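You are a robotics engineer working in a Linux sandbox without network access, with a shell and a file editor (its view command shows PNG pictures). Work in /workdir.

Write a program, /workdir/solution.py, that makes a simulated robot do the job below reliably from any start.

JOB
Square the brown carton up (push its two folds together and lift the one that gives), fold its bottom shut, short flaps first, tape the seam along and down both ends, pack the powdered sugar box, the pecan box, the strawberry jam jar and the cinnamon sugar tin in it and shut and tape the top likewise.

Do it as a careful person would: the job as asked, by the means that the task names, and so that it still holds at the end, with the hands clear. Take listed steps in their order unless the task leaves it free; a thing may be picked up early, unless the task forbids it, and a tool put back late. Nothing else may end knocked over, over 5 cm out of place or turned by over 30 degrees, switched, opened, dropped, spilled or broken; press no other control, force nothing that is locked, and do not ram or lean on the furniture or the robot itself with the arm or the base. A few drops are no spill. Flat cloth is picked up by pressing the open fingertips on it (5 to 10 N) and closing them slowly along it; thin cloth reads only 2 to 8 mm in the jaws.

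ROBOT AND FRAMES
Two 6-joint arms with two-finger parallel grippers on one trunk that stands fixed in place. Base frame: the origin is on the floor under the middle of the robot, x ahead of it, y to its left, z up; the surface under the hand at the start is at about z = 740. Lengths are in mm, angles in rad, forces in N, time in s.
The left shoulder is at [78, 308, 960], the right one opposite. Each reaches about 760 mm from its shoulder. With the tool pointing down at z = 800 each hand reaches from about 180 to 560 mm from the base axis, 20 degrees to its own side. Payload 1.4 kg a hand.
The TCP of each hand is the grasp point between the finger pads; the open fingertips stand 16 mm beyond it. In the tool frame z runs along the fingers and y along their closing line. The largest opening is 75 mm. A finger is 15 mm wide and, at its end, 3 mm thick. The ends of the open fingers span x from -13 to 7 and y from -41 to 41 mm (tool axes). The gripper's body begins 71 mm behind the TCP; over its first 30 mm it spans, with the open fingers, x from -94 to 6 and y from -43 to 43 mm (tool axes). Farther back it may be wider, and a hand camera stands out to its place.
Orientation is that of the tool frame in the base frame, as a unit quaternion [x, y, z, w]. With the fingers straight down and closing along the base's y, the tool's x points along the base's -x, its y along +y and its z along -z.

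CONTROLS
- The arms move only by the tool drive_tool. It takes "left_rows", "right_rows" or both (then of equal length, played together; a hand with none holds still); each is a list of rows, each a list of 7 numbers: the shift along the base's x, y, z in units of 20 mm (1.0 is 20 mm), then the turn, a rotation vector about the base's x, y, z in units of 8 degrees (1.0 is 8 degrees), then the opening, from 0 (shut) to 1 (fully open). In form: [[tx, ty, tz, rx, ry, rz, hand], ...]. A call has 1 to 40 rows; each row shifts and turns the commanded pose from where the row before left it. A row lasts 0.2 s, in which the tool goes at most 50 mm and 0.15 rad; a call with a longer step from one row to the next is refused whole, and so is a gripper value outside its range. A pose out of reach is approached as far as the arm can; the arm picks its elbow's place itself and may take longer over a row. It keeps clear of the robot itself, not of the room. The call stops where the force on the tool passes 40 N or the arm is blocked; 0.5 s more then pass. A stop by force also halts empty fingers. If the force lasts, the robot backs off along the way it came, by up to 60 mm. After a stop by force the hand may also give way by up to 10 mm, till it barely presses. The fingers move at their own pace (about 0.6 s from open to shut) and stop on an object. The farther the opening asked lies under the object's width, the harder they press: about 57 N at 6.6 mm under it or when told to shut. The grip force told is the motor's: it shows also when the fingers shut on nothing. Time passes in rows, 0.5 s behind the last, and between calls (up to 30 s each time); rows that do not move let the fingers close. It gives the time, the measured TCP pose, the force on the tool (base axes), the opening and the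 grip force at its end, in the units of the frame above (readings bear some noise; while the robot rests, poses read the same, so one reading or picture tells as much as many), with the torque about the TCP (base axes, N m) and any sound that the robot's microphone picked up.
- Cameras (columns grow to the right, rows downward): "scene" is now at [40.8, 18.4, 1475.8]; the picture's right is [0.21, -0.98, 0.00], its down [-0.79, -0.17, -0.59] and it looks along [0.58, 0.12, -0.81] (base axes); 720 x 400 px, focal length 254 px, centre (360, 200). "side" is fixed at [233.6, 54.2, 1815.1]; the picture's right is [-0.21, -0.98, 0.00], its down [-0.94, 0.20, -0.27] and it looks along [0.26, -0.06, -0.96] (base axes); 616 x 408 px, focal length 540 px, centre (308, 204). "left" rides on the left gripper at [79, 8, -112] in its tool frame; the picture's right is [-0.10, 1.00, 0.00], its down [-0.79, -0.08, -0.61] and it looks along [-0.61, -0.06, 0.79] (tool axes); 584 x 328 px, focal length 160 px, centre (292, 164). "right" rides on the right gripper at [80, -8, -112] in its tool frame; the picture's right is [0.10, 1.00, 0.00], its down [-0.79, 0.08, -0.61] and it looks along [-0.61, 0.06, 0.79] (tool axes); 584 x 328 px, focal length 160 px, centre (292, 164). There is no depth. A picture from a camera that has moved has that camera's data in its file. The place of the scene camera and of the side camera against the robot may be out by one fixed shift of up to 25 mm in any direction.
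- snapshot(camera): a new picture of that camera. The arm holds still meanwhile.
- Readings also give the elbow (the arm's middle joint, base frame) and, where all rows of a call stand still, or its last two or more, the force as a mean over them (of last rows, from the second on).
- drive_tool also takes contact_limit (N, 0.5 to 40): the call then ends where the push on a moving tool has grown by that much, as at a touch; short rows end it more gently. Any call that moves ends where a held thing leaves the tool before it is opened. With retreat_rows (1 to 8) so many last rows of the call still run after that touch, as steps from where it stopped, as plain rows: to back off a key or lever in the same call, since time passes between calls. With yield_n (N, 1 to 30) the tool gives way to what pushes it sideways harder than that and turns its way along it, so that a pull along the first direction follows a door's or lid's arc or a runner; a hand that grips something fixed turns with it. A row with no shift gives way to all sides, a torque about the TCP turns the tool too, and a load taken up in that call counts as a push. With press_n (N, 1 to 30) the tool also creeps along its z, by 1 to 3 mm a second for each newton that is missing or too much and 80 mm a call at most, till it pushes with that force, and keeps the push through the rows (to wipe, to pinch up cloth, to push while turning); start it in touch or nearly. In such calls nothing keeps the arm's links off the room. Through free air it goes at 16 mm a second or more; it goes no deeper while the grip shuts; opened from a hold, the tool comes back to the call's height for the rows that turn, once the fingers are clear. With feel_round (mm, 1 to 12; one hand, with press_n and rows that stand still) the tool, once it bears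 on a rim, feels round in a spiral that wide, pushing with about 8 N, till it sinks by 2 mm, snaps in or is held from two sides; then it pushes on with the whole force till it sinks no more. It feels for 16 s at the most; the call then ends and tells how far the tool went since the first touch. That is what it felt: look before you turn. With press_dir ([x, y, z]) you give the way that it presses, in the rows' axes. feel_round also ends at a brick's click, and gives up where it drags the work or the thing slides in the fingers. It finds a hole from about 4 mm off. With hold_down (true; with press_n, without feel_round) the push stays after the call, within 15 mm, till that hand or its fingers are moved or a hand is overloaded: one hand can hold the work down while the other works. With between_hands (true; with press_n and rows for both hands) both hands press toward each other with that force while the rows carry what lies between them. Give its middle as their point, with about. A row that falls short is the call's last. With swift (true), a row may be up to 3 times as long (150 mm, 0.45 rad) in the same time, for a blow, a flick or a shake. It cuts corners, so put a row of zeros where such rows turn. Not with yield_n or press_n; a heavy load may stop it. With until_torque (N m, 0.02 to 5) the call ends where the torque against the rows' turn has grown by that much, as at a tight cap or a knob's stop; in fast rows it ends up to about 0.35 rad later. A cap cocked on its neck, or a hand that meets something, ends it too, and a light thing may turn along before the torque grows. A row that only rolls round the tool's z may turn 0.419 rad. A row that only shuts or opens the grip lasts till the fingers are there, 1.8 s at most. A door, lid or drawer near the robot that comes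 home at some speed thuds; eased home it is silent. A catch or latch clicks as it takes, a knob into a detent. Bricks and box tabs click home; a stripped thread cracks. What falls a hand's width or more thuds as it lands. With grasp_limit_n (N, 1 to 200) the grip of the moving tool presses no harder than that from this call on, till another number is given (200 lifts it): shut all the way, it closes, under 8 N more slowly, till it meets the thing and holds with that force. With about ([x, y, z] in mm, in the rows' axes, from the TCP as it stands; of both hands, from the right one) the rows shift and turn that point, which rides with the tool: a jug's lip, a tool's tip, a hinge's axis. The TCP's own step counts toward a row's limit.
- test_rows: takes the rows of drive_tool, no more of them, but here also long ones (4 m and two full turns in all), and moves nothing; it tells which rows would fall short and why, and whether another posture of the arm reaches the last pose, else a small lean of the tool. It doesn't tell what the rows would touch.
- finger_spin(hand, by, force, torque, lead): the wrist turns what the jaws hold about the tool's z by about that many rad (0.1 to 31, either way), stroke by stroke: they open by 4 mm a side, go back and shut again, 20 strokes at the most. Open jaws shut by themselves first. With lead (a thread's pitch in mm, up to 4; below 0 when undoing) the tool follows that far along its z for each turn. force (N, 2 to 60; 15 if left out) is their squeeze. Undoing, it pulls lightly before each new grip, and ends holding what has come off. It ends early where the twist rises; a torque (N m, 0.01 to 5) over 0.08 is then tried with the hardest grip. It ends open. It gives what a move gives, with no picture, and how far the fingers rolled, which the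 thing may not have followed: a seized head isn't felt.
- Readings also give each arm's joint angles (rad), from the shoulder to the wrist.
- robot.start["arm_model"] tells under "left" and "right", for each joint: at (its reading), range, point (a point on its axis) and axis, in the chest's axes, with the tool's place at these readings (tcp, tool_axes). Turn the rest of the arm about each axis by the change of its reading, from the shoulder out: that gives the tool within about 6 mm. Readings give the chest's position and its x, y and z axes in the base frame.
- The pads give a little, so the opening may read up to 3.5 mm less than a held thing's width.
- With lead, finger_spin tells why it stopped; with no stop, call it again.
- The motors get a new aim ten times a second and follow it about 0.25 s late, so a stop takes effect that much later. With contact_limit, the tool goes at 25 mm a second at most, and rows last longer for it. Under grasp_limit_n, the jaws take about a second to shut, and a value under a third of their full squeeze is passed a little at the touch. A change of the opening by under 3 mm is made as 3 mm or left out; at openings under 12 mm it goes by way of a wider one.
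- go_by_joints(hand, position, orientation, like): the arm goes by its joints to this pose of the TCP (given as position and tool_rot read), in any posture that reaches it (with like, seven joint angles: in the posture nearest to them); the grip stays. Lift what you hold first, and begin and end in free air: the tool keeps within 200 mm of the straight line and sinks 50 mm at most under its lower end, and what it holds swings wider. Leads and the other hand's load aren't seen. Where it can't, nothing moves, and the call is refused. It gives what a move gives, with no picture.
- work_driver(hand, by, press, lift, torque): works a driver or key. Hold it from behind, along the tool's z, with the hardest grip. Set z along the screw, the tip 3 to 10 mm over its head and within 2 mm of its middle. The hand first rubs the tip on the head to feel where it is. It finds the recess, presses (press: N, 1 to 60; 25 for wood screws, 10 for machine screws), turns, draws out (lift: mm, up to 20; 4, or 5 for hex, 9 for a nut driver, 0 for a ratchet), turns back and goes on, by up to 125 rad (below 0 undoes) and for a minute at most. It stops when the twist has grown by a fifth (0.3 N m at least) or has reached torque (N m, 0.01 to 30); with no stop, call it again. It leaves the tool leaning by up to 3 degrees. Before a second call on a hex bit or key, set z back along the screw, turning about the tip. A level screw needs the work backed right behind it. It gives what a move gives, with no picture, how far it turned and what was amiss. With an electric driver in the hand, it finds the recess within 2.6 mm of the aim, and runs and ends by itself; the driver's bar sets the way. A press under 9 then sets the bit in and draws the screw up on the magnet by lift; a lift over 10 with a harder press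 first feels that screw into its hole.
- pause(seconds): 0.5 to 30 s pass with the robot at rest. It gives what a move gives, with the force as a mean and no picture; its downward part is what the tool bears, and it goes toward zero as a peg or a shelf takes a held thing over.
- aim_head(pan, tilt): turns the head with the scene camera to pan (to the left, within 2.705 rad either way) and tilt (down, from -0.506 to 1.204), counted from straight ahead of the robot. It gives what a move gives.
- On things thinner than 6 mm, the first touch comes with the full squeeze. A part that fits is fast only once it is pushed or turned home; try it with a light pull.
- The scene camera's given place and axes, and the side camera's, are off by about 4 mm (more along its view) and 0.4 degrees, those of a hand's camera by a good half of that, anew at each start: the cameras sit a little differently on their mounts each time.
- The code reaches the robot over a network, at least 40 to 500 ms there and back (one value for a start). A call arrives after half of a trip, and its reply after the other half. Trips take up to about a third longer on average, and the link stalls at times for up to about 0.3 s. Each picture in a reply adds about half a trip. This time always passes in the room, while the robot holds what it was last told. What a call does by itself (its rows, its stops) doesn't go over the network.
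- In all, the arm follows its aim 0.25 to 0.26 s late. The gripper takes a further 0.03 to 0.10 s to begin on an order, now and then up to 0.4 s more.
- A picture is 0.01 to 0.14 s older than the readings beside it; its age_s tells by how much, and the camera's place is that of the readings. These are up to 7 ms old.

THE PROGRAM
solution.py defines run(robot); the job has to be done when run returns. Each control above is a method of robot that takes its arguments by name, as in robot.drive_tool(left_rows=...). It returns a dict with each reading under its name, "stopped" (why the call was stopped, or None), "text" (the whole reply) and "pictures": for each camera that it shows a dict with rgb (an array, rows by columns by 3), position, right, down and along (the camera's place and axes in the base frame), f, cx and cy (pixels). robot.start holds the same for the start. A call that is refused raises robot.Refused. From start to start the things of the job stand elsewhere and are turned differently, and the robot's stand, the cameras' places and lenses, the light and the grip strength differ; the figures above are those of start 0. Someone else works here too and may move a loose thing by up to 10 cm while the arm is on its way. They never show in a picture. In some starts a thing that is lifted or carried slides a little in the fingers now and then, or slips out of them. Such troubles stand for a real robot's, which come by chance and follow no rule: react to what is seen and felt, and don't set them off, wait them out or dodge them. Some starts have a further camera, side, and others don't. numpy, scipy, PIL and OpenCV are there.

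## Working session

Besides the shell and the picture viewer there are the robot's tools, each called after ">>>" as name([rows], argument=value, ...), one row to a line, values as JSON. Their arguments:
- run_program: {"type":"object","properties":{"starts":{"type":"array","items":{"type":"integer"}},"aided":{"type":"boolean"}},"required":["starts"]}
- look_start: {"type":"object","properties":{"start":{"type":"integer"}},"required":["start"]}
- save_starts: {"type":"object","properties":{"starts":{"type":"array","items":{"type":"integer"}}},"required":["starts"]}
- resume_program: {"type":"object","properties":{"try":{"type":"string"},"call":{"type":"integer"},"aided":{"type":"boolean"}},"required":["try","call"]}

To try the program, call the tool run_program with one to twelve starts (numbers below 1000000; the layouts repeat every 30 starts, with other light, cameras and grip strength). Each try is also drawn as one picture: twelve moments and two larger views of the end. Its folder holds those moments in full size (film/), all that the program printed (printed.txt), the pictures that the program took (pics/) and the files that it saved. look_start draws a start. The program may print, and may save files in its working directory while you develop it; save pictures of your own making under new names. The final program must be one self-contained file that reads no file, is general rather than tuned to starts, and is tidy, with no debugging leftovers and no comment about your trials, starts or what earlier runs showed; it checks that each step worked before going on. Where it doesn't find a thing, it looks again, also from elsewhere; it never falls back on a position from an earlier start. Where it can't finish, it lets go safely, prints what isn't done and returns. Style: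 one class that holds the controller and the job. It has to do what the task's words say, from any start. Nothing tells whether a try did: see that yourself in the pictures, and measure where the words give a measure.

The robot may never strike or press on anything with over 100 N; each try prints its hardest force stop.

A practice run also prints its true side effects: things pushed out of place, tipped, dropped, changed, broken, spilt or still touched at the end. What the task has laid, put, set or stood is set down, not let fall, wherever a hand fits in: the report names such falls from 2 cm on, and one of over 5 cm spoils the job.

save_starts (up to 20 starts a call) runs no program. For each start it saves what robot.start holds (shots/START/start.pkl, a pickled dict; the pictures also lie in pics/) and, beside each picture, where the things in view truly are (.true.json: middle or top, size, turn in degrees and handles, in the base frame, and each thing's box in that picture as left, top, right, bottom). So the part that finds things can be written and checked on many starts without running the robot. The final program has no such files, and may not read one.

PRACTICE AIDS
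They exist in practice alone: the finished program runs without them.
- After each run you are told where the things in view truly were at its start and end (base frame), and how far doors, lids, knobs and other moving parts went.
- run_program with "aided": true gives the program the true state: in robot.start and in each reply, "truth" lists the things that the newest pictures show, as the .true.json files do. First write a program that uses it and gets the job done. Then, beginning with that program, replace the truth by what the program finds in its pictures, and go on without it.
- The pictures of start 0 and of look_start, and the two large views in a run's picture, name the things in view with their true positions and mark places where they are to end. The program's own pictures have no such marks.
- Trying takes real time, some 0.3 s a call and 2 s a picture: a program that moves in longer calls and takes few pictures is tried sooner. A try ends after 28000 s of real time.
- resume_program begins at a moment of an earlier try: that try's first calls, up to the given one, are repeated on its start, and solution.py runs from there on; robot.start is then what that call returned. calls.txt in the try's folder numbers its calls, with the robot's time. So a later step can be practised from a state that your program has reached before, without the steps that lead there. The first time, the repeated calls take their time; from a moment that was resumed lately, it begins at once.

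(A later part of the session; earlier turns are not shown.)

```bash
cd /workdir && cat src/a_head.py src/b_ctl.py
```

```text
"""Squares a flat carton, folds and tapes its bottom, packs four things, and shuts and tapes its top.

Lengths are in mm, angles in degrees and forces in N, all in the robot's base frame. In the
carton's own frame X runs along its length to the right, Y away from the robot and z up.
"""
import math
import re
from itertools import product
from types import SimpleNamespace as Record

import cv2
import numpy as np
from scipy.linalg import block_diag
from scipy.ndimage import map_coordinates
from scipy.spatial.transform import Rotation


def vec(*parts):
    return np.array(parts, float)


def unit(v):
    return np.asarray(v, float) / np.linalg.norm(v)


def sin(angle):
    return math.sin(math.radians(angle))


def cos(angle):
    return math.cos(math.radians(angle))


def atan2(y, x):
    return math.degrees(math.atan2(y, x))


def wrap(angle, period=360):
    return (angle + period / 2) % period - period / 2


def rot_x(a):
    return np.array([[1, 0, 0], [0, cos(a), -sin(a)], [0, sin(a), cos(a)]])


def rot_y(a):
    return np.array([[cos(a), 0, sin(a)], [0, 1, 0], [-sin(a), 0, cos(a)]])


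def rot_z(a):
    return np.array([[cos(a), -sin(a), 0], [sin(a), cos(a), 0], [0, 0, 1]])


def turn_of(rot):
    """The rotation vector of a matrix, in degrees."""
    return np.degrees(Rotation.from_matrix(rot).as_rotvec())


def turned(turn):
    """The matrix of a rotation vector in degrees."""
    return Rotation.from_rotvec(np.radians(turn)).as_matrix()


def frame(z, x):
    """Axes with the given z, and x as near to the given one as can be."""
    z = unit(z)
    x = unit(x - z * (x @ z))
    return np.column_stack([x, np.cross(z, x), z])


def tool(heading, tilt, camera):
    """Fingers down, the camera toward one heading, then the tips swung by tilt toward another."""
    return rot_z(heading) @ rot_y(-tilt) @ rot_z(camera - heading) @ np.diag([1., -1, -1])


def way(point=None, rot=None, at=(0, 0, 0), grip=None, force=None):
    """A waypoint: the tool's own point `at` comes to `point` and pushes there with `force`.

    What is left out stays as it was.
    """
    return Record(point=point, rot=rot, at=vec(*at), grip=grip, force=force)


def changed(record, **changes):
    return Record(**{**vars(record), **changes})


def moved(w, shift=0, **changes):
    return changed(w, **{'point': w.point + shift, **changes})


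def block(origin, rot, low, high):
    """A solid box as (middle, axes, half sizes)."""
    low, high = vec(*low), vec(*high)
    return origin + rot @ (low + high) / 2, rot, np.abs(high - low) / 2


def edge_points(middle, axes, half):
    """Points along the edges of a box."""
    grid = np.array(list(product(*(np.linspace(-h, h, math.ceil(h / 9) + 1) for h in half))))
    return middle + grid[(np.abs(grid) >= half - 1e-6).sum(1) >= 2] @ axes.T


def box_plates(middle, axes, half):
    """The faces of a box. A plate is its middle, two half sides, and a row that is 1 for a disc."""
    sides = axes.T * half[:, None]
    return np.array([(middle + sign * sides[k], sides[k - 1], sides[k - 2], ZERO)
                     for k in range(3) for sign in (1, -1)])


def disc_plates(middle, axes, radius):
    """A disc across the z of the axes."""
    return np.array([(middle, axes[:, 0] * radius, axes[:, 1] * radius, vec(1, 1, 1))])


def shifted(plates, pivot, move):
    """Plates turned about a pivot and shifted; the move is a shift and a rotation vector."""
    rot, result = turned(move[3:]), plates.copy()
    result[:, :3] = plates[:, :3] @ rot.T
    result[:, 0] += pivot - rot @ pivot + move[:3]
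    return result


def tube_plates(middle, axes, shear, upper, lower):
    """The carton's outer faces: four walls round the z of the axes, then the flaps at both ends."""
    x, y, z = axes.T
    slant, right, corner = x * cos(shear) + y * sin(shear), x * sin(shear) - y * cos(shear), CARD * sin(shear)
    walls = dict(left=(-100 * x, -right, slant, 70, 54.5), right=(100 * x, right, slant, 70, 54.5),
                 near=(-70 * slant, -y, x, 100, 56.5), far=(70 * slant, y, x, 100, 56.5))
    plates = [(middle + place + out * CARD, side * (half + corner), z * high, ZERO)
              for place, out, side, half, high in walls.values()]
    for sign, flaps in ((1, upper), (-1, lower)):
        for name, (place, out, side, half, high) in walls.items():
            reach = (sign * z * cos(flaps[name]) - out * sin(flaps[name])) * (high + 14.5) / 2
            plates.append((middle + place + out * CARD + sign * z * high + reach, side * half, reach, ZERO))
    return np.array(plates)


def first_hit(plates, origin, rays):
    """How far along each ray the nearest plate lies, and which one it is."""
    sides = np.stack([plates[:, 1], plates[:, 2], np.cross(plates[:, 1], plates[:, 2])], 2)
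    dual = np.linalg.inv(sides)
    start, run = dual @ (origin - plates[:, 0])[:, :, None], dual @ rays.T
    far = -start[:, 2] / (run[:, 2] + 1e-15)
    a, b = (np.abs(start[:, k] + far * run[:, k]) for k in (0, 1))
    inside = np.where(plates[:, 3, :1] > 0, np.hypot(a, b), np.maximum(a, b)) <= 1
    far = np.where(inside & (far > 12), far, 1e6)
    return far.min(0), far.argmin(0)


UP, ZERO, LEVEL = vec(0, 0, 1), vec(0, 0, 0), np.eye(3)
TABLE = 740.
HANDS = ('left', 'right')

# The arms: joint ranges, joint stiffness (N m/rad), the tool's axes at the wrist, the fingertips.
LOW, HIGH = vec(-148, -88, 2, -88, -88, -118), vec(148, 118, 168, 88, 88, 118)
STIFFNESS = vec(80, 80, 80, 10, 10, 10)
FARTHEST_LEAD = 100.
FLANGE = rot_y(90)
TIP = vec(-3, 0, 16)
OPEN = 75.

# The carton, between its creases, and the thickness of its card.
LENGTH, WIDTH, FLAP, CARD = 204., 144., 71.5, 3.8
HINGE_INVERTED, HINGE_UPRIGHT = 178.5, 109.
SIDES = ('left', 'right', 'near', 'far')
STRAIGHT, SHUT = dict.fromkeys(SIDES, 0), dict.fromkeys(SIDES, 90)

# The tape gun as it lies, x along its handle toward the roller: its parts and the roller's middle.
GUN_PARTS = (((-153, -28, 16), (-20, -6, 42)), ((-21, -46, 0), (87, 62, 58)),
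             ((87, -63, 0), (154, -22, 58)))
GUN_HANDLE, GUN_CORE, CORE = ((-153, -28, 14), (-27, -6, 44)), vec(33, 8, 54), 37.
ROLLER = vec(143, -52, 29)
GUN_GRIP, GUN_TOOL = vec(-50, -17, 29), rot_y(-22) @ frame(-UP, vec(1, 0, 0))

# Things by name: size, the radius of a round one's label, its tint, and after what turn it looks the same.
THINGS = {'powdered sugar box': ((50, 80, 36), 0, 'blue', 180), 'pecan box': ((48, 76, 32), 0, 'green', 180),
          'strawberry jam jar': ((50, 50, 44), 19, 'white', 0), 'cinnamon sugar tin': ((55, 55, 40), 22.5, 'red', 0),
          'tray': ((202, 202, 10), 0, 'white', 90), 'tape gun': ((307, 125, 58), 0, 'red', 360)}

# Blends of log red, green and blue in which things stand out from whatever is round them.
TINTS = dict(card=(-.4, -.4, -.2), blue=(-.6, 0, .6), green=(-.6, 1, -.4), red=(1, -1, 0), white=(-.5, -.2, .7),
             tape=(.7, 0, -.7))

DIRECTIONS, FAINT, DARK = 12, .012, 50

# How far off the scene camera's pose and the joints' zeros may be, and a hand besides that.
SCENE_DOUBT, JOINT_DOUBT = (15, 15, 15, .4, .4, .4), (.8, .8, 1.2, 2, 2, 3.5)
HAND_DOUBT = vec(3, 3, 3, .9, .9, .9)


class Packer:
    """The controller of both arms, the cameras' measurements and the job."""

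    def __init__(self, robot):
        self.robot = robot
        self.reply = robot.start
        self.arm = {}
        for hand, side in zip(HANDS, (1, -1)):
            arm = self.arm[hand] = Record(
                side=side, base=vec(*self.reply['chest position']) + vec(60, 300 * side, 0),
                grip=min(OPEN, self.reply[hand + '_grip_width']), at=ZERO, bias=ZERO, offset=np.zeros(6),
                weight=None, cargo=[], outline=[], trim=np.zeros(6))
            self.take_over(hand)
        self.scene_error = np.zeros(6)
        self.doubt = np.diag(np.square(SCENE_DOUBT + JOINT_DOUBT * 2))
        self.edge = None
        self.carton = None
        *self.things, self.tray, self.gun = (
            Record(name=name, size=vec(*size), disc=disc, tint=tint, period=period, foot=TABLE * UP, yaw=0, held=False)
            for name, (size, disc, tint, period) in THINGS.items())
        self.spot = None
        self.shapes = {}
        self.rips = 0

    # ------------------------------------------------------------------ the arms' model

    def solve(self, hand, point, rot):
        """The joint angles for a TCP pose, and how many degrees they keep from their limits."""
        wrist = point - rot @ vec(44, 0, 166.3) - self.arm[hand].base
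        yaw = atan2(wrist[1], wrist[0])
        local = rot_z(-yaw) @ rot @ FLANGE.T
        swing = math.degrees(math.asin(np.clip(local[1, 0], -1, 1)))
        pitch = wrap(atan2(-local[2, 0], local[0, 0]) - 60) + 60
        rest = rot_z(-swing) @ rot_y(-pitch) @ local
        out = math.hypot(wrist[0], wrist[1]) - 20 - 74 * cos(pitch)
        up = wrist[2] + 74 * sin(pitch)
        span, upper, fore = math.hypot(out, up), 264, 252.3
        bend = math.degrees(math.acos(np.clip(
            (span ** 2 - upper ** 2 - fore ** 2) / (2 * upper * fore), -1, 1)))
        shoulder = atan2(out, up) - atan2(fore * sin(bend), upper + fore * cos(bend))
        elbow = bend + 13.76
        q = vec(yaw, shoulder, elbow, pitch + 90 - shoulder - elbow, swing,
                atan2(rest[2, 1], rest[1, 1]))
        stretch = bend - 10 - max(0, span - upper - fore)
        motors = q - self.arm[hand].offset
        return q, min((motors - LOW).min(), (HIGH - motors).min(), stretch / 2, 160 - elbow)

    def forward(self, hand, q):
        """The TCP pose for these joint angles, with each joint's place and axis."""
        place, rot, places, axes = self.arm[hand].base, LEVEL, [], []
        chain = ((rot_z, 2, 0, (20, 0, 0)), (rot_y, 1, 0, (0, 0, 264)),
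                 (rot_y, 1, -90, (245, 0, 60)), (rot_y, 1, 0, (74, 0, 0)),
                 (rot_z, 2, 0, (0, 0, 0)), (rot_x, 0, 0, (166.3, 0, -44)))
        for angle, (about, axis, zero, link) in zip(q, chain):
            places.append(place)
            axes.append(rot[:, axis])
            rot = rot @ about(angle + zero)
            place = place + rot @ link
        return place, rot @ FLANGE, np.array(places), np.array(axes)

    def torques(self, hand, q, force, at):
        """The joint torques (N m) that push with a force at a point of the tool."""
        point, rot, places, axes = self.forward(hand, q)
        return np.cross(axes, point + rot @ at - places) @ force / 1000

    def lag(self, hand, q, torque):
        """How far each joint trails its command for friction, and how far it sags."""
        point, rot, places, axes = self.forward(hand, q)
        middles = [*(places[1:4] + places[2:5]) / 2, point + rot @ vec(-40, 0, -115)]
        masses = (1.3, 1., .5, 1.)
        lever = np.zeros(6)
        for j in (1, 2, 3):
            arm = sum(m * (c - places[j]) for m, c in zip(masses[j - 1:], middles[j - 1:]))
            lever[j] = np.cross(arm, -UP) @ axes[j] / 1000
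        friction = vec(.33, .77, .26, 1.23, 1, .89)
        friction += vec(0, .95, 1.45, 2.25, 0, 0) * np.abs(lever - torque / 9.8)
        return friction, vec(0, -.35 * lever[1], -.1, 0, 0, 0)

    # ------------------------------------------------------------------ moving

    def call(self, control, **arguments):
        reply = getattr(self.robot, control)(**arguments)
        if 'left_position' in reply:
            self.reply = reply
        self.rips += len(re.findall(r'\brip\b', reply.get('text', '')))
        return reply

    def reading(self, hand):
        """The TCP pose as the motors tell it."""
        return (vec(*self.reply[hand + '_position']),
                Rotation.from_quat(self.reply[hand + '_tool_rot']).as_matrix())

    def joints(self, hand):
        """The joint angles, put right by what the cameras have shown."""
        q, side = np.degrees(self.reply[hand + '_joint angles']), self.arm[hand].side
        return vec(-side * q[0], q[1], q[3], q[4], side * (q[5] - 90), -side * q[6]) + self.arm[hand].offset

    def pose(self, hand):
        """The TCP pose as it truly is."""
        point, rot = self.forward(hand, self.joints(hand))[:2]
        return point + self.arm[hand].bias, rot

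    def width(self, hand):
        return self.reply[hand + '_grip_width']

    def where(self, hand):
        """Where the hand's working point has got to."""
        point, rot = self.pose(hand)
        return point + rot @ self.arm[hand].at

    def aim(self, hand):
        """The waypoint that the hand was last sent to."""
        arm = self.arm[hand]
        point, rot = self.forward(hand, arm.q)[:2]
        return way(point + rot @ arm.at + arm.bias, rot, arm.at, arm.grip, arm.force)

    def take_over(self, hand):
        """Goes on from where the hand is, as the robot does after a stop."""
        arm = self.arm[hand]
        arm.q, arm.command, arm.force = self.joints(hand), self.reading(hand), ZERO
        arm.slack, arm.push, arm.trim = np.zeros(6), np.zeros(6), np.zeros(6)

    def posture(self, hand, w):
        return self.solve(hand, w.point - w.rot @ w.at - self.arm[hand].bias, w.rot)

    def leg(self, hand, start, end, shares, by_joints):
        """Joint angles along a straight leg, or along one that is straight in the joints."""
        first, last = self.posture(hand, start)[0], self.posture(hand, end)[0]
        if by_joints:
            return [first + (last - first) * u for u in shares]
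        origin = start.point + start.rot @ (end.at - start.at)
        turn = turn_of(end.rot @ start.rot.T)
        return [self.posture(hand, way(origin + (end.point - origin) * u,
                                       turned(turn * u) @ start.rot, end.at))[0] for u in shares]

    def go(self, pace=25, rows=1, rest=1, by_joints=False, squeeze=None, **ways):
        """Takes each named hand through its waypoints, in step; pace is in mm a row.

        Returns whether the robot got through without a stop.
        """
        ways = {hand: w if isinstance(w, list) else [w] for hand, w in ways.items()}
        now = {hand: self.aim(hand) for hand in ways}
        plan = {hand: [] for hand in ways}
        for k in range(max(map(len, ways.values()))):
            goal, count = {}, rows
            for hand, stops in ways.items():
                w, old = stops[min(k, len(stops) - 1)], now[hand]
                given = {key: value for key, value in vars(w).items() if value is not None}
                goal[hand] = new = Record(**{**vars(old), **given})
                if w.point is None:
                    new.at = old.at
                poses = [self.forward(hand, q)[:2] for q in
                         self.leg(hand, old, new, np.linspace(0, 1, 5), by_joints)]
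                for (p0, r0), (p1, r1) in zip(poses, poses[1:]):
                    count = max(count, 4 * np.linalg.norm(p1 - p0) / pace,
                                4 * np.linalg.norm(turn_of(r1 @ r0.T)) / min(7, 2.5 + pace / 8))
                count = max(count, np.linalg.norm(new.force - old.force) / 2.5)
            count = math.ceil(count - 1e-3)
            shares = np.arange(1, count + 1) / count
            for hand, new in goal.items():
                old = now[hand]
                plan[hand] += [(q, new.grip, old.force + (new.force - old.force) * u, new.at)
                               for q, u in zip(self.leg(hand, old, new, shares, by_joints), shares)]
            now = goal
        return self.play(plan, rest, squeeze)

    def row(self, hand, q, grip, force, at):
        """One row toward these joint angles, leading them by friction, sag and the wanted push."""
        arm = self.arm[hand]
        torque = self.torques(hand, q, force, at)
        if arm.weight:
            torque = torque + self.torques(hand, q, UP * arm.weight[0], arm.weight[1])
        push = np.degrees(torque / STIFFNESS)
        if force.any():
            lead = self.forward(hand, q + 1.15 * push)[0] - self.forward(hand, q)[0]
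            push = push * min(1, FARTHEST_LEAD / np.linalg.norm(lead))
        arm.slack = np.clip(arm.slack + (q - arm.q + .3 * (push - arm.push)) / .12, -1, 1)
        arm.trim = arm.trim * np.exp(-np.abs(q - arm.q) / 2)
        arm.q, arm.push, arm.grip, arm.force, arm.at = q, push, grip, force, at
        friction, sag = self.lag(hand, q, torque)
        wanted = q - arm.offset + arm.slack * friction + sag + arm.trim + push
        point, rot = self.forward(hand, np.clip(wanted, LOW + vec(1, 1, 16, .5, .5, .5), HIGH - .5))[:2]
        shift, turn = point - arm.command[0], turn_of(rot @ arm.command[1].T)
        share = min(1, 49 / (np.linalg.norm(shift) + 1e-9), 8.4 / (np.linalg.norm(turn) + 1e-9))
        arm.command = arm.command[0] + shift * share, turned(turn * share) @ arm.command[1]
        return [*map(float, shift * share / 20), *map(float, turn * share / 8), float(grip / OPEN)]

    def play(self, plan, rest, squeeze):
        """Sends a plan in calls of 40 rows at most. A flap that slips off a finger is no stop."""
        plan = {hand: steps + steps[-1:] * rest for hand, steps in plan.items()}
        limit = {} if squeeze is None else {'grasp_limit_n': squeeze}
        total, sent, slips = len(next(iter(plan.values()))), 0, 0
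        while sent < total:
            rows = {hand + '_rows': [self.row(hand, *step) for step in steps[sent:sent + 40]]
                    for hand, steps in plan.items()}
            stop = self.call('drive_tool', **rows, **limit)['stopped'] or ''
            if 'left the tool' in stop and slips < 3:
                sent += int(stop.split('row')[1].split()[0].strip(':,')) - 1
                for hand in HANDS:
                    arm = self.arm[hand]
                    arm.command = self.reading(hand)
                    steps = plan.get(hand, [(arm.q, arm.grip, arm.force, arm.at)] * total)
                    plan[hand] = steps[:sent] + steps[sent:sent + 1] * 2 + steps[sent:]
                total, slips = total + 2, slips + 1
            elif stop or 'out of reach' in self.reply['text']:
                for hand in HANDS if stop else plan:
                    self.take_over(hand)
                return False
            else:
                sent += 40
        return True

    def settle(self, *hands):
        """Trims the command of hands in free air till they read what was asked."""
        for _ in range(3):
            plan = {}
            for hand in hands:
                arm = self.arm[hand]
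                error = np.clip(arm.q, LOW + arm.offset + 1, HIGH + arm.offset - 1) - self.joints(hand)
                miss = np.linalg.norm(self.where(hand) - self.aim(hand).point)
                if miss > 2 or np.abs(error).max() > .7:
                    large, ahead = np.abs(error) > .15, error * arm.slack > .9 * np.abs(error)
                    arm.trim = np.where(large, np.where(ahead, arm.trim + error, 0), arm.trim)
                    arm.slack = np.where(large, np.sign(error), arm.slack)
                    plan[hand] = [(arm.q, arm.grip, arm.force, arm.at)]
            if not plan:
                return
            self.play(plan, 2, None)

    def step(self, hand, shift, pace=15, **changes):
        return self.go(pace, **{hand: moved(self.aim(hand), shift, **changes)})

    # ------------------------------------------------------------------ keeping clear

    def shape(self, hand, grip):
        """The hand as boxes and as points on them, in the tool's axes."""
        half = round(grip / 6) * 3
        if (hand, half) not in self.shapes:
            rail, lens = 65 - half * .58, 8 * self.arm[hand].side
            parts = [((-94, -rail, -101), (6, rail, -71)), ((-77, -33, -200), (-11, 33, -101)),
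                     ((-11, lens - 6, -140), (70, lens + 6, -118)),
                     ((70, lens - 14, -136), (103, lens + 14, -103))]
            points = [point for part in parts for point in edge_points(*block(ZERO, LEVEL, *part))]
            for side, back in product((1, -1), (0, 10, 20, 32, 45, 59, 73, 87)):
                wide, thick = 13 + .93 * max(0, back - 5), half + 3 + .2 * back
                points += [(x, side * thick, 16 - back) for x in np.linspace(-wide, 7, 3)]
                if back in (20, 45, 87):
                    parts.append(((-wide, side * half, 16 - back), (7, side * thick, 16 - back * .4)))
            self.shapes[hand, half] = parts, np.array(points)
        return self.shapes[hand, half]

    def hand_blocks(self, hand, w=None, cargo=True):
        """A hand and its forearm as an obstacle, where it is or at a waypoint."""
        w = w or self.aim(hand)
        point = w.point - w.rot @ w.at
        blocks = [block(point, w.rot, *part) for part in self.shape(hand, w.grip or 0)[0]]
        places, axes = self.forward(hand, self.posture(hand, w)[0])[2:]
        for a, b in (places[2:4], places[3:5], (places[4] + axes[4] * 45, places[4] + axes[4] * 78)):
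            blocks.append(block(a, frame(b - a, vec(.01, .02, 1)), (-42, -42, -20),
                                (42, 42, np.linalg.norm(b - a) + 20)))
        return blocks + [(point + w.rot @ middle, w.rot @ axes, half)
                         for middle, axes, half in self.arm[hand].cargo if cargo]

    def load(self, hand, blocks=(), weight=None):
        """Notes what the hand now carries: boxes of the room, and their weight with its point."""
        w, arm = self.aim(hand), self.arm[hand]
        point = w.point - w.rot @ w.at
        arm.cargo = [((middle - point) @ w.rot, w.rot.T @ axes, half) for middle, axes, half in blocks]
        arm.outline = [edge_points(*part) for part in arm.cargo]
        arm.weight = weight and (weight[0], (weight[1] - point) @ w.rot)

    @staticmethod
    def thing_block(thing):
        return block(thing.foot, rot_z(thing.yaw), thing.size * vec(-.5, -.5, 0), thing.size * vec(.5, .5, 1))

    def room(self, carton=True, but=None):
        """What stands about, as boxes: table, leaflet, trunk, tray, things, tape gun and carton."""
        blocks = [block(ZERO, LEVEL, (self.edge, -900, 600), (1200, 900, TABLE)),
                  block(vec(self.edge + 400, 0, TABLE), rot_y(12), (0, -560, 0), (300, 200, 320)),
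                  block(ZERO, LEVEL, (-200, -160, 600), (60, 160, 1400))]
        for thing in (self.tray, *self.things.values()):
            if thing is not None and thing is not but and not thing.held:
                blocks.append(self.thing_block(thing))
        if self.gun is not None and self.gun is not but and not self.gun.held:
            blocks += [block(self.gun.foot, rot_z(self.gun.yaw), *part) for part in GUN_PARTS]
        return blocks + (self.carton_blocks() if carton else [])

    @staticmethod
    def gaps(points, blocks):
        """Each point's distance from the nearest box, below 0 inside."""
        middles, axes, halves = map(np.array, zip(*blocks))
        out = np.abs((points[None] - middles[:, None]) @ axes) - halves[:, None]
        return (np.linalg.norm(np.maximum(out, 0), axis=2) + np.minimum(out.max(2), 0)).min(0)

    def clearance(self, hand, q, grip, blocks, bare=0):
        """The least gap between arm and boxes, leaving out so many mm of the fingertips."""
        point, rot, places, axes = self.forward(hand, q)
        points = self.shape(hand, grip)[1]
        points = points[points[:, 2] <= 16 - bare]
        if not bare:
            points = np.vstack([points, *self.arm[hand].outline])
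        links = np.vstack([np.linspace(places[2], places[3], 7), places[4] + axes[4] * 62])
        gaps = self.gaps(np.vstack([point + self.arm[hand].bias + points @ rot.T, links]), blocks)
        return min(gaps[:-8].min(), gaps[-8:].min() - 42)

    def rate(self, hand, ways, blocks=None, bare=25, floor=-1e9):
        """How well a hand can take these waypoints: the least of its reach and its clearance."""
        postures = [self.posture(hand, w) for w in ways]
        worth = min(1.5 * margin for _, margin in postures)
        for w, (q, _) in zip(ways, postures):
            if worth > floor and w.force is not None:
                led = q - self.arm[hand].offset + np.degrees(self.torques(hand, q, w.force, w.at) / STIFFNESS)
                worth = min(worth, 3 * (led - LOW).min() + 6, 3 * (HIGH - led).min() + 6)
            if worth > floor and blocks:
                worth = min(worth, self.clearance(hand, q, w.grip or 0, blocks, bare))
        return worth

    def choose(self, hand, options, blocks=None, bare=25, enough=20):
        """The first option (name, waypoints) that rates well enough, else the best, with its rate."""
        best = (-1e9, None, None)
        for name, ways in options:
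            worth = self.rate(hand, ways, blocks, bare, best[0])
            if worth > best[0]:
                best = (worth, name, ways)
                if worth >= enough:
                    break
        return best

    def travel(self, hand, goal, pace=40):
        """Goes to a waypoint in free air, round whatever is in the way."""
        other = HANDS[hand == 'left']
        blocks = self.room() + self.hand_blocks(other)
        start = self.aim(hand)
        goal = moved(goal, force=ZERO, grip=start.grip if goal.grip is None else goal.grip)
        first, last = self.posture(hand, start)[0], self.posture(hand, goal)[0]
        ends = [self.clearance(hand, q, goal.grip, blocks) for q in (first, last)]

        def raised(q, by):
            """The arm drawn up and in at its shoulder and elbow."""
            return q + vec(0, -by, -.2 * by, .2 * by, 0, 0)

        middle, best = (first + last) / 2, (-1e9, None)
        routes = [[]] + [[raised(middle, by)] for by in (8, 16, 26)]
        for by in (6, 14, 24):
            routes += [[raised(first, by)], [raised(last, by)], [raised(first, by), raised(last, by)],
                       [raised(first, by), raised(middle, by + 10), raised(last, by)]]
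        for route in routes:
            stops = [first, *route, last]
            path = np.vstack([np.linspace(a, b, 2 + int(np.abs(b - a).max() / 6))
                              for a, b in zip(stops, stops[1:])])
            points = np.array([self.forward(hand, q)[0] for q in path])
            worth = 0
            for q, point in zip(path, points):
                wanted = min(30, *(gap + .25 * np.linalg.norm(point - end) - 1
                                   for gap, end in zip(ends, points[[0, -1]])))
                worth = min(worth, self.clearance(hand, q, goal.grip, blocks) - wanted)
                if worth < best[0]:
                    break
            if worth > best[0]:
                best = (worth, route)
            if worth >= 0:
                break
        vias = [way(p + self.arm[hand].bias, r, grip=goal.grip, force=ZERO)
                for p, r, _, _ in (self.forward(hand, q) for q in best[1])]
        return self.go(pace, by_joints=True, **{hand: vias + [goal]})

    def park(self, hand):
        """Takes a hand aside, out of the scene camera's view of the work."""
        side = self.arm[hand].side
        self.travel(hand, way(vec(330, 440 * side, 970), tool(20 * side, 20, 180 + 20 * side)))
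```

```bash
cd /workdir && cat src/c_see.py src/c_things.py
```

```text
    # ------------------------------------------------------------------ fitting shapes to pictures

    def picture(self, camera):
        """Takes a picture, with the camera's true pose and what the arms hide."""
        shot = self.call('snapshot', camera=camera)['pictures'][camera]
        u, _, vt = np.linalg.svd(np.column_stack([shot['right'], shot['down'], shot['along']]))
        light = np.log(cv2.GaussianBlur(np.float32(shot['rgb']), (0, 0), .7) + DARK)
        view = Record(name=camera, place=vec(*shot['position']), axes=u @ vt, f=shot['f'], light=light,
                      centre=vec(shot['cx'], shot['cy']) - .5, fields={}, free=np.ones(light.shape[:2], np.float32),
                      arms=np.vstack([box_plates(*part) for hand in HANDS if hand != camera
                                      for part in self.arm_blocks(hand)]))
        if camera == 'scene':
            view.place, view.axes = view.place + self.scene_error[:3], turned(self.scene_error[3:]) @ view.axes
            view.pivot = view.place
            return view
        (read, read_rot), (point, rot) = self.reading(camera), self.pose(camera)
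        view.place, view.axes = point + rot @ read_rot.T @ (view.place - read), rot @ read_rot.T @ view.axes
        view.pivot, half = self.where(camera), self.width(camera) / 2
        finger = np.array([(7, -1, 18), (-13, 4, 18), (7, 4, 18), (7, 24, -62), (7, -1, -62), (-80, -1, -62)])
        finger = finger + (0, half, 0)
        body = [*product((6, -80), (-45, 45), (-64, -90)), (-11, -30, -150), (-11, 30, -150)]
        for corners in (finger, finger * (1, -1, 1), np.array(body), *self.arm[camera].outline):
            cv2.fillConvexPoly(view.free, cv2.convexHull(np.int32(self.project(view, point + corners @ rot.T))), 0)
        view.free = cv2.erode(view.free, np.ones((7, 7)))
        return view

    def arm_blocks(self, hand):
        places = self.forward(hand, self.joints(hand))[2]
        upper = block(places[1], frame(places[2] - places[1], vec(.01, 1, .02)), (-45, -45, 0), (45, 45, 300))
        return self.hand_blocks(hand, way(*self.pose(hand), grip=self.width(hand)), cargo=False) + [upper]

    @staticmethod
    def project(view, points):
        local = (points - view.place) @ view.axes
        return local[..., :2] / np.maximum(local[..., 2:], 5) * view.f + view.centre

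    @staticmethod
    def rays(view, pixels):
        return np.column_stack([(pixels - view.centre) / view.f, np.ones(len(pixels))]) @ view.axes.T

    @staticmethod
    def read(image, pixels):
        return map_coordinates(image, [pixels[..., 1], pixels[..., 0]], order=1, mode='nearest')

    @staticmethod
    def peek(view, image, pixels, layer=0):
        """The image's nearest pixels: rougher than `read`, and faster."""
        high, wide = view.free.shape
        columns, rows = (np.clip(pixels[..., k] + .5, 0, size - 1).astype(np.int32) for k, size in ((0, wide), (1, high)))
        return image.ravel()[(layer * high + rows) * wide + columns]

    def shows(self, view, points):
        """Which points are in the picture and not hidden by an arm."""
        pixels, depth = self.project(view, points), (points - view.place) @ view.axes[:, 2]
        return ((depth > 25) & (np.abs(pixels - view.centre) < view.centre - 3).all(1) & (self.peek(view, view.free, pixels) > 0)
                & (first_hit(view.arms, view.place, self.rays(view, pixels))[0] > depth))

    @staticmethod
    def edge_field(view, tint, blur):
        """The sharp edges in a tint, one layer for each direction, the layers set one below the other."""
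        if (tint, 0) not in view.fields:
            blends = np.float32([TINTS[name] for name in ((tint, 'tape') if tint == 'card' else (tint,))])
            image, layers = cv2.transform(view.light, blends), []
            fine, broad = ([cv2.Sobel(soft, -1, *order) / 8 for order in ((1, 0), (0, 1))]
                           for soft in (image, cv2.GaussianBlur(image, (0, 0), 3)))
            y, x = np.mgrid[-4:5, -4:5]
            for a in np.arange(DIRECTIONS) * 180 / DIRECTIONS:
                line = np.exp(-((x * cos(a) + y * sin(a)) / .6) ** 2 - ((y * cos(a) - x * sin(a)) / 3.6) ** 2)
                slope = cv2.filter2D(cv2.addWeighted(fine[0], cos(a), fine[1], sin(a), 0), -1, line / line.sum())
                sharp = np.abs(slope) - np.abs(cv2.addWeighted(broad[0], cos(a), broad[1], sin(a), 0)) * 1.2
                sharp = np.maximum(0, sharp if sharp.ndim == 2 else np.maximum(sharp[..., 0], sharp[..., 1])) ** 2
                layers.append(sharp)
            layers = np.array(layers)
            layers /= cv2.dilate(layers.max(0), np.ones((3, 3))) + FAINT ** 2
            if tint == 'card':
                layers *= cv2.dilate(cv2.erode(np.clip(image[..., 1] * 14 - .8, 0, 1), np.ones((3, 3))), np.ones((7, 7)))
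            view.fields[tint, 0] = layers.reshape(-1, layers.shape[2])
        if (tint, blur) not in view.fields:
            soft = cv2.GaussianBlur(view.fields[tint, 0], (0, 0), blur).reshape(DIRECTIONS, *view.free.shape)
            soft = np.minimum(1, (soft - soft.mean(0)) * (.9 + 1.6 * blur))
            soft[:, [0, -1]] = soft[:, :, [0, -1]] = 0
            view.fields[tint, blur] = soft.reshape(-1, soft.shape[2])
        return view.fields[tint, blur]

    def contours(self, view, plates, hidden=True):
        """Points on the plates' rims that should show as edges, a few pixels apart."""
        nearest = max(40, np.linalg.norm(plates[:, 0] - view.place, axis=1).min())
        apart = min(3.5 if view.name == 'scene' else 7, np.abs(plates[:, 1:3]).max() * view.f / nearest / 4)
        spacing, marks = max(4, .8 * apart * nearest / view.f), []
        for k, plate in enumerate(plates):
            if plate[3, 0]:
                marks += [(k, 1, cos(a), sin(a), 0, -sin(a), cos(a)) for a in range(0, 360, 6)]
            for side, sign in () if plate[3, 0] else product((1, 2), (1, -1)):
                count = max(1, round(2 * np.linalg.norm(plate[side]) / spacing))
                marks += [(k, 1, u, sign, 0, 1, 0) if side == 1 else (k, 1, sign, u, 0, 0, 1)
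                          for u in (2 * np.arange(count) + 1) / count - 1]
        marks = np.array(marks)
        index, mix = marks[:, 0].astype(int), marks[:, 1:4]
        points, run = (np.einsum('nk,nkd->nd', part, plates[index, :3]) for part in (mix, marks[:, 4:]))
        pixels, depth = self.project(view, points), (points - view.place) @ view.axes[:, 2]
        tangent = self.project(view, points + run / np.linalg.norm(run, axis=1)[:, None]) - pixels
        stretch = np.linalg.norm(tangent, axis=1)
        normal = tangent[:, ::-1] * (1, -1) / (stretch[:, None] + 1e-9)
        aside = np.maximum(1.2, 2.5 * view.f / np.maximum(depth, 25))[:, None] * normal
        (far_a, hit_a), (far_b, hit_b) = (first_hit(plates, view.place, self.rays(view, pixels + sign * aside))
                                          for sign in (1, -1))
        facing = np.cross(plates[:, 1], plates[:, 2])
        facing /= np.linalg.norm(facing, axis=1)[:, None]
        rim = (far_a > 1e5) != (far_b > 1e5)
        jump = np.abs(((plates[hit_a, 0] - plates[hit_b, 0]) * facing[hit_a]).sum(1))
        crease = (np.abs((facing[hit_a] * facing[hit_b]).sum(1)) < .8) & (far_a + far_b > 2 * depth - 1)
        real = (np.maximum(far_a, far_b) > 1e5) | crease | ((jump > 6) & (np.abs(far_a - far_b) > 9 + .01 * depth))
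        real &= first_hit(plates * vec(1, .99, .99, 1)[:, None], view.place, self.rays(view, pixels))[0] > depth - 3
        real &= (stretch * depth > .25 * view.f) & (self.shows(view, points) if hidden else True)
        kept = np.flatnonzero(real)[np.argsort(~rim[real], kind='stable')]
        kept = kept[np.unique(np.floor(pixels[kept] / apart) @ (1, 1e5), return_index=True)[1]]
        normal = (normal * np.where(far_a > far_b, 1, -1)[:, None])[kept]
        return Record(index=index[kept], mix=mix[kept], points=points[kept], pixels=pixels[kept], normal=normal,
                      rim=rim[kept], layer=np.int32(np.round(np.arctan2(*normal.T[::-1]) / np.pi * DIRECTIONS)) % DIRECTIONS)

    def match(self, view, tint, blur, pixels, layer):
        """How well each point lies on an edge that runs its way, up to 1."""
        return self.peek(view, self.edge_field(view, tint, blur), pixels, layer)

    def fit(self, view, build, start, doubt, tint):
        """Moves the parameters of a shape, within their covariance, till its edges lie on the picture's.

        Tells the parameters and their new covariance, how many points should show, the share of
        these that do, and a score to compare fits by.
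        """
        root, count, random = np.linalg.cholesky(doubt), len(start), np.random.default_rng(0)

        def linear(change):
            marks = self.contours(view, build(start + root @ change))
            nudged = [self.project(view, np.einsum('nk,nkd->nd', marks.mix,
                                                   build(start + root @ (change + step))[marks.index, :3]))
                      for step in np.eye(count) / 20]
            return marks, (np.array(nudged) - marks.pixels) * 20

        def worth(changes, blur):
            pixels = marks.pixels + np.tensordot(changes, slopes, 1)
            return self.match(view, tint, blur, pixels, marks.layer).sum(1) * .4 - (changes ** 2).sum(1) / 2

        marks, slopes = linear(np.zeros(count))
        if len(marks.index) < 8:
            return Record(values=start, doubt=doubt, points=0, share=0., score=0.)
        _, sway, modes = np.linalg.svd((slopes * marks.normal).sum(2).T / math.sqrt(len(marks.index)), full_matrices=False)
        modes = modes[:max(1, (sway > .4).sum())]
        crowd = random.normal(size=(1200, len(modes))) * random.uniform(.4, 1.5, (1200, 1)) @ modes
        for blur in (4, 4, 2, 2, 2, 1) if sway[0] > 3 else (2, 2, 1, 1):
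            best = crowd[np.argsort(-worth(crowd, blur))[:50]]
            mixes = random.integers(50, size=(3, 500))
            crowd = np.vstack([best, best[mixes[0]] + .45 * (best[mixes[1]] - best[mixes[2]])])
        change = crowd[np.argmax(worth(crowd, 1))]
        for reach in (2.5, 1.7, 1.2):
            marks, slopes = linear(change)
            across, offsets = (slopes * marks.normal).sum(2).T, np.arange(-6, 6.1, .5)
            probes = marks.pixels[:, None] + offsets[:, None] * marks.normal[:, None]
            probes[..., 1] += marks.layer[:, None] * len(view.free)
            profile = self.read(self.edge_field(view, tint, 0), probes)
            base = change
            for _ in range(3):
                miss = offsets - (across @ (change - base))[:, None]
                pull = profile * np.exp(-(miss / reach) ** 2 / 2)
                support = pull.sum(1)
                weight = (.8 if view.name == 'scene' else .25) * support / (support + 1)
                knowledge = across.T @ (across * weight[:, None]) + np.eye(count)
                error = (pull * miss).sum(1) / (support + 1e-9)
                change = change + np.linalg.solve(knowledge, 1.4 * across.T @ (weight * error) - change)
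        found = (profile * np.exp(-(miss / 2) ** 2 / 2)).max(1)
        return Record(values=start + root @ change, doubt=root @ np.linalg.inv(knowledge) @ root.T, points=len(found),
                      share=found.sum() / max(1, len(found)), score=(found - .45).sum() - change @ change / 2)

    def scan(self, view, build, tint, middle, reach, period, count=3):
        """The best few (x, y, yaw) near a place where a shape's outline stands out in its tint."""
        scale = view.f / max(60, (middle - view.place) @ view.axes[:, 2])
        radius = np.linalg.norm(self.contours(view, build(vec(*middle[:2], 0)), False).points - middle, axis=1).max()
        step = np.clip(radius / 16, 1.4 / scale, 4.5 / scale)
        turns = np.linspace(-90 - period / 2, -90 + period / 2, 1 + int(period * radius / step / 80), endpoint=False)
        shifts = np.array(list(product(np.arange(-reach, reach + 1, step), repeat=2))) @ np.eye(2, 3)
        image, scores = view.light @ np.float32(TINTS[tint]), []
        for yaw in turns:
            marks = self.contours(view, build(vec(*middle[:2], yaw)), False)
            rim = np.flatnonzero(marks.rim)[::1 + marks.rim.sum() // 50]
            pixels, aside = self.project(view, marks.points[rim] + shifts[:, None]), marks.normal[rim] * step * scale
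            contrast = self.peek(view, image, pixels - aside) - self.peek(view, image, pixels + aside)
            scores.append((np.tanh(contrast / .1) * self.peek(view, view.free, pixels)).mean(1))
        scores, found = np.array(scores), []
        for _ in range(count):
            turn, k = np.unravel_index(scores.argmax(), scores.shape)
            found.append(Record(values=vec(*(middle + shifts[k])[:2], turns[turn]), score=scores.max()))
            near = np.abs(wrap(turns - turns[turn], period or 360)) < 20
            scores[np.ix_(near, np.linalg.norm(shifts - shifts[k], axis=1) < 30)] = -1
        return found

    def measure(self, views, build, start, spread, tint, least=.5):
        """Fits a shape to several pictures, and learns from them how far off the cameras and hands are."""
        n, hands = len(start), [view.name for view in views if view.name in HANDS]
        state = np.concatenate([start, np.zeros(30)])
        doubt = block_diag(np.diag(np.square(spread)), self.doubt * bool(hands), np.diag(np.tile(HAND_DOUBT, 2) ** 2))
        fits = {}
        for view in views:
            link = np.eye(n + 6, n + 30)
            if view.name in HANDS:
                k = HANDS.index(view.name)
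                places, axes = self.forward(view.name, self.joints(view.name))[2:]
                link[n:, n:] = np.eye(6, 30, 18 + 6 * k)
                link[n:, n + 6 + 6 * k:n + 12 + 6 * k] = np.hstack([np.radians(np.cross(axes, view.pivot - places)), axes]).T
            before = link @ doubt @ link.T + np.eye(n + 6) * 1e-6
            fit = fits[view.name] = self.fit(view, lambda v: shifted(build(v[:n]), view.pivot, -v[n:]), link @ state, before, tint)
            fit.good = fit.share > least and fit.points > 14
            if fit.good:
                gain = doubt @ link.T @ np.linalg.inv(before)
                state, doubt = state + gain @ (fit.values - link @ state), doubt - gain @ (before - fit.doubt) @ gain.T
        if hands:
            self.doubt = doubt[n:n + 18, n:n + 18]
            self.scene_error = self.scene_error + state[n:n + 6]
            for k, arm in enumerate(self.arm.values()):
                offset = state[n + 6 + 6 * k:n + 12 + 6 * k]
                arm.offset, arm.q = arm.offset + offset, arm.q + offset
                arm.bias = arm.bias + state[n + 18 + 6 * k:n + 21 + 6 * k]
        return state[:n], fits

    # ------------------------------------------------------------------ seeing the carton

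    @staticmethod
    def carton_values(carton):
        return vec(*carton.foot[:2], carton.yaw, carton.shear, 0, 0, 0, *carton.flaps.values(), *carton.under.values())

    @staticmethod
    def carton_from(carton, values):
        return changed(carton, foot=vec(*values[:2], TABLE), yaw=values[2], shear=values[3], tilt=values[4:7],
                       flaps=dict(zip(SIDES, values[7:11])))

    @staticmethod
    def carton_plates(carton, values):
        """The carton's faces for (x, y, yaw, shear, rise, two tilts, four flaps, the four at the other end)."""
        axes, shear = rot_z(values[2]), values[3]
        if carton.hinge:
            middle = vec(*values[:2], TABLE + carton.hinge - 51.5)
        else:
            middle, axes = vec(*values[:2], TABLE) + axes @ vec(70 * cos(shear), 0, CARD + 70 * sin(shear)), axes @ rot_x(90)
        plates = tube_plates(middle, axes, shear, dict(zip(SIDES, values[7:11])), dict(zip(SIDES, values[11:])))
        return shifted(plates, middle, vec(0, 0, *values[4:7], 0))

    @staticmethod
    def carton_spread(carton, shift, loose):
        """How far each of the carton's values may be off; a loose carton may hang askew in a hand."""
        flat = not carton.hinge and carton.shear < 8
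        flaps = [.5 if flat or carton.taped else 4 if carton.hinge else 2] * 4
        under = [.5 if flat or carton.under['near'] > 45 else 2.5] * 4
        return vec(shift, shift, shift / 2.5, 1 if flat else 3, *vec(1, .4, .4) * (6 if loose else 1), *flaps, *under)

    def track(self, view, carton, shift, loose=False):
        """Fits the carton to one picture; tells the fit, with the carton that it gives."""
        fit = self.fit(view, lambda values: self.carton_plates(carton, values), self.carton_values(carton),
                       np.diag(self.carton_spread(carton, shift, loose) ** 2), 'card')
        fit.carton = self.carton_from(carton, fit.values)
        return fit

    def swing_flaps(self, view, carton, names):
        """The carton with each of these flaps at the angle where it best matches the picture."""
        def worth(option):
            marks = self.contours(view, self.carton_plates(option, self.carton_values(option)))
            return (self.match(view, 'card', 1, marks.pixels, marks.layer) - .25).sum()

        for name in names:
            now = carton.flaps[name]
            options = [changed(carton, flaps={**carton.flaps, name: angle})
                       for angle in (now, *range(-6, 125 if name in HANDS else 95, 6))]
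            carton = max(options, key=lambda option: worth(option) - min(1.5, abs(option.flaps[name] - now) / 10))
        return carton

    def find_carton(self, view, shapes, middle, reach):
        """The best fit of any of these shapes, turned any way, within reach of a place."""
        fits = []
        for shape in shapes:
            rest = self.carton_values(shape)[3:]
            for place in self.scan(view, lambda v: self.carton_plates(shape, vec(*v, *rest)), 'card', middle, reach, 180, 2):
                fits.append(self.track(view, changed(shape, foot=vec(*place.values[:2], TABLE), yaw=place.values[2]), 6))
        return max(fits, key=lambda fit: fit.score)

    def look(self, *hands, flaps=(), shears=(), others=(), loose=False):
        """Measures the carton, and these hands against it.

        It may have other flap angles or another shear than was thought, or be one of some other shapes.
        """
        views, old = [self.picture(camera) for camera in ('scene', *hands)], self.carton
        fit = max((self.track(views[0], changed(old, shear=shear), 8, loose) for shear in (old.shear, *shears)),
                  key=lambda fit: fit.score)
        if others or fit.share < .55 and fit.points > 40:
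            found = self.find_carton(views[0], [fit.carton, *others], old.foot, 110)
            fit = found if found.score > fit.score + 3 else fit
        carton = self.swing_flaps(views[0], fit.carton, flaps)
        values, fits = self.measure(views, lambda values: self.carton_plates(carton, values), self.carton_values(carton),
                                    self.carton_spread(carton, 4, loose), 'card')
        self.carton, self.views = self.carton_from(carton, values), dict(zip(('scene', *hands), views))
        return fits

    # ------------------------------------------------------------------ seeing the other things

    @staticmethod
    def thing_plates(thing, values):
        """What shows of a thing in its tint, for (x, y, yaw, rise)."""
        foot, axes = vec(*values[:2], thing.foot[2] + sum(values[3:])), rot_z(values[2])
        if thing.name == 'tape gun':
            return np.vstack([box_plates(*block(foot, axes, *GUN_HANDLE)), disc_plates(foot + axes @ GUN_CORE, axes, CORE)])
        if thing.disc:
            return disc_plates(foot + UP * thing.size[2], axes, thing.disc)
        return box_plates(*block(foot, axes, thing.size * vec(-.5, -.5, 0), thing.size * vec(.5, .5, 1)))

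    def find(self, view, thing, middle, reach):
        """Looks for a thing within reach of a place in one picture, and notes where it is if it shows."""
        def build(values):
            return self.thing_plates(thing, values)

        best = Record(score=0)
        for place in self.scan(view, build, thing.tint, middle, reach, thing.period):
            fit = self.fit(view, build, vec(*place.values, 0), np.diag(np.square((5, 5, 4, 2.5))), thing.tint)
            fit.score = place.score * fit.share * (fit.points > 10)
            best = max(best, fit, key=lambda option: option.score)
        self.seen = best
        if best.score > .2:
            thing.foot = vec(*best.values[:2], thing.foot[2])
            thing.yaw += wrap(best.values[2] - thing.yaw, thing.period) if thing.period else 0
        return best.score > .2

    def find_line(self, view, tint, xs, turns, rise):
        """The table-level line, as x ahead of the work and turn, beyond which a tint rises the most."""
        def contrast(line):
            origin, axes = vec(line[0], -250, TABLE), rot_z(line[1])
            near, far = (self.read(image, self.project(view, origin + (across + side) @ axes.T))
                         for side in ((-7, 0, 0), (7, 0, rise)))
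            return np.tanh((far - near) / .3).sum()

        image = view.light @ np.float32(tint)
        across = np.outer(np.linspace(-120, 60 if rise else 600, 60), (0, 1, 0))
        return max(product(xs, turns), key=contrast)
```

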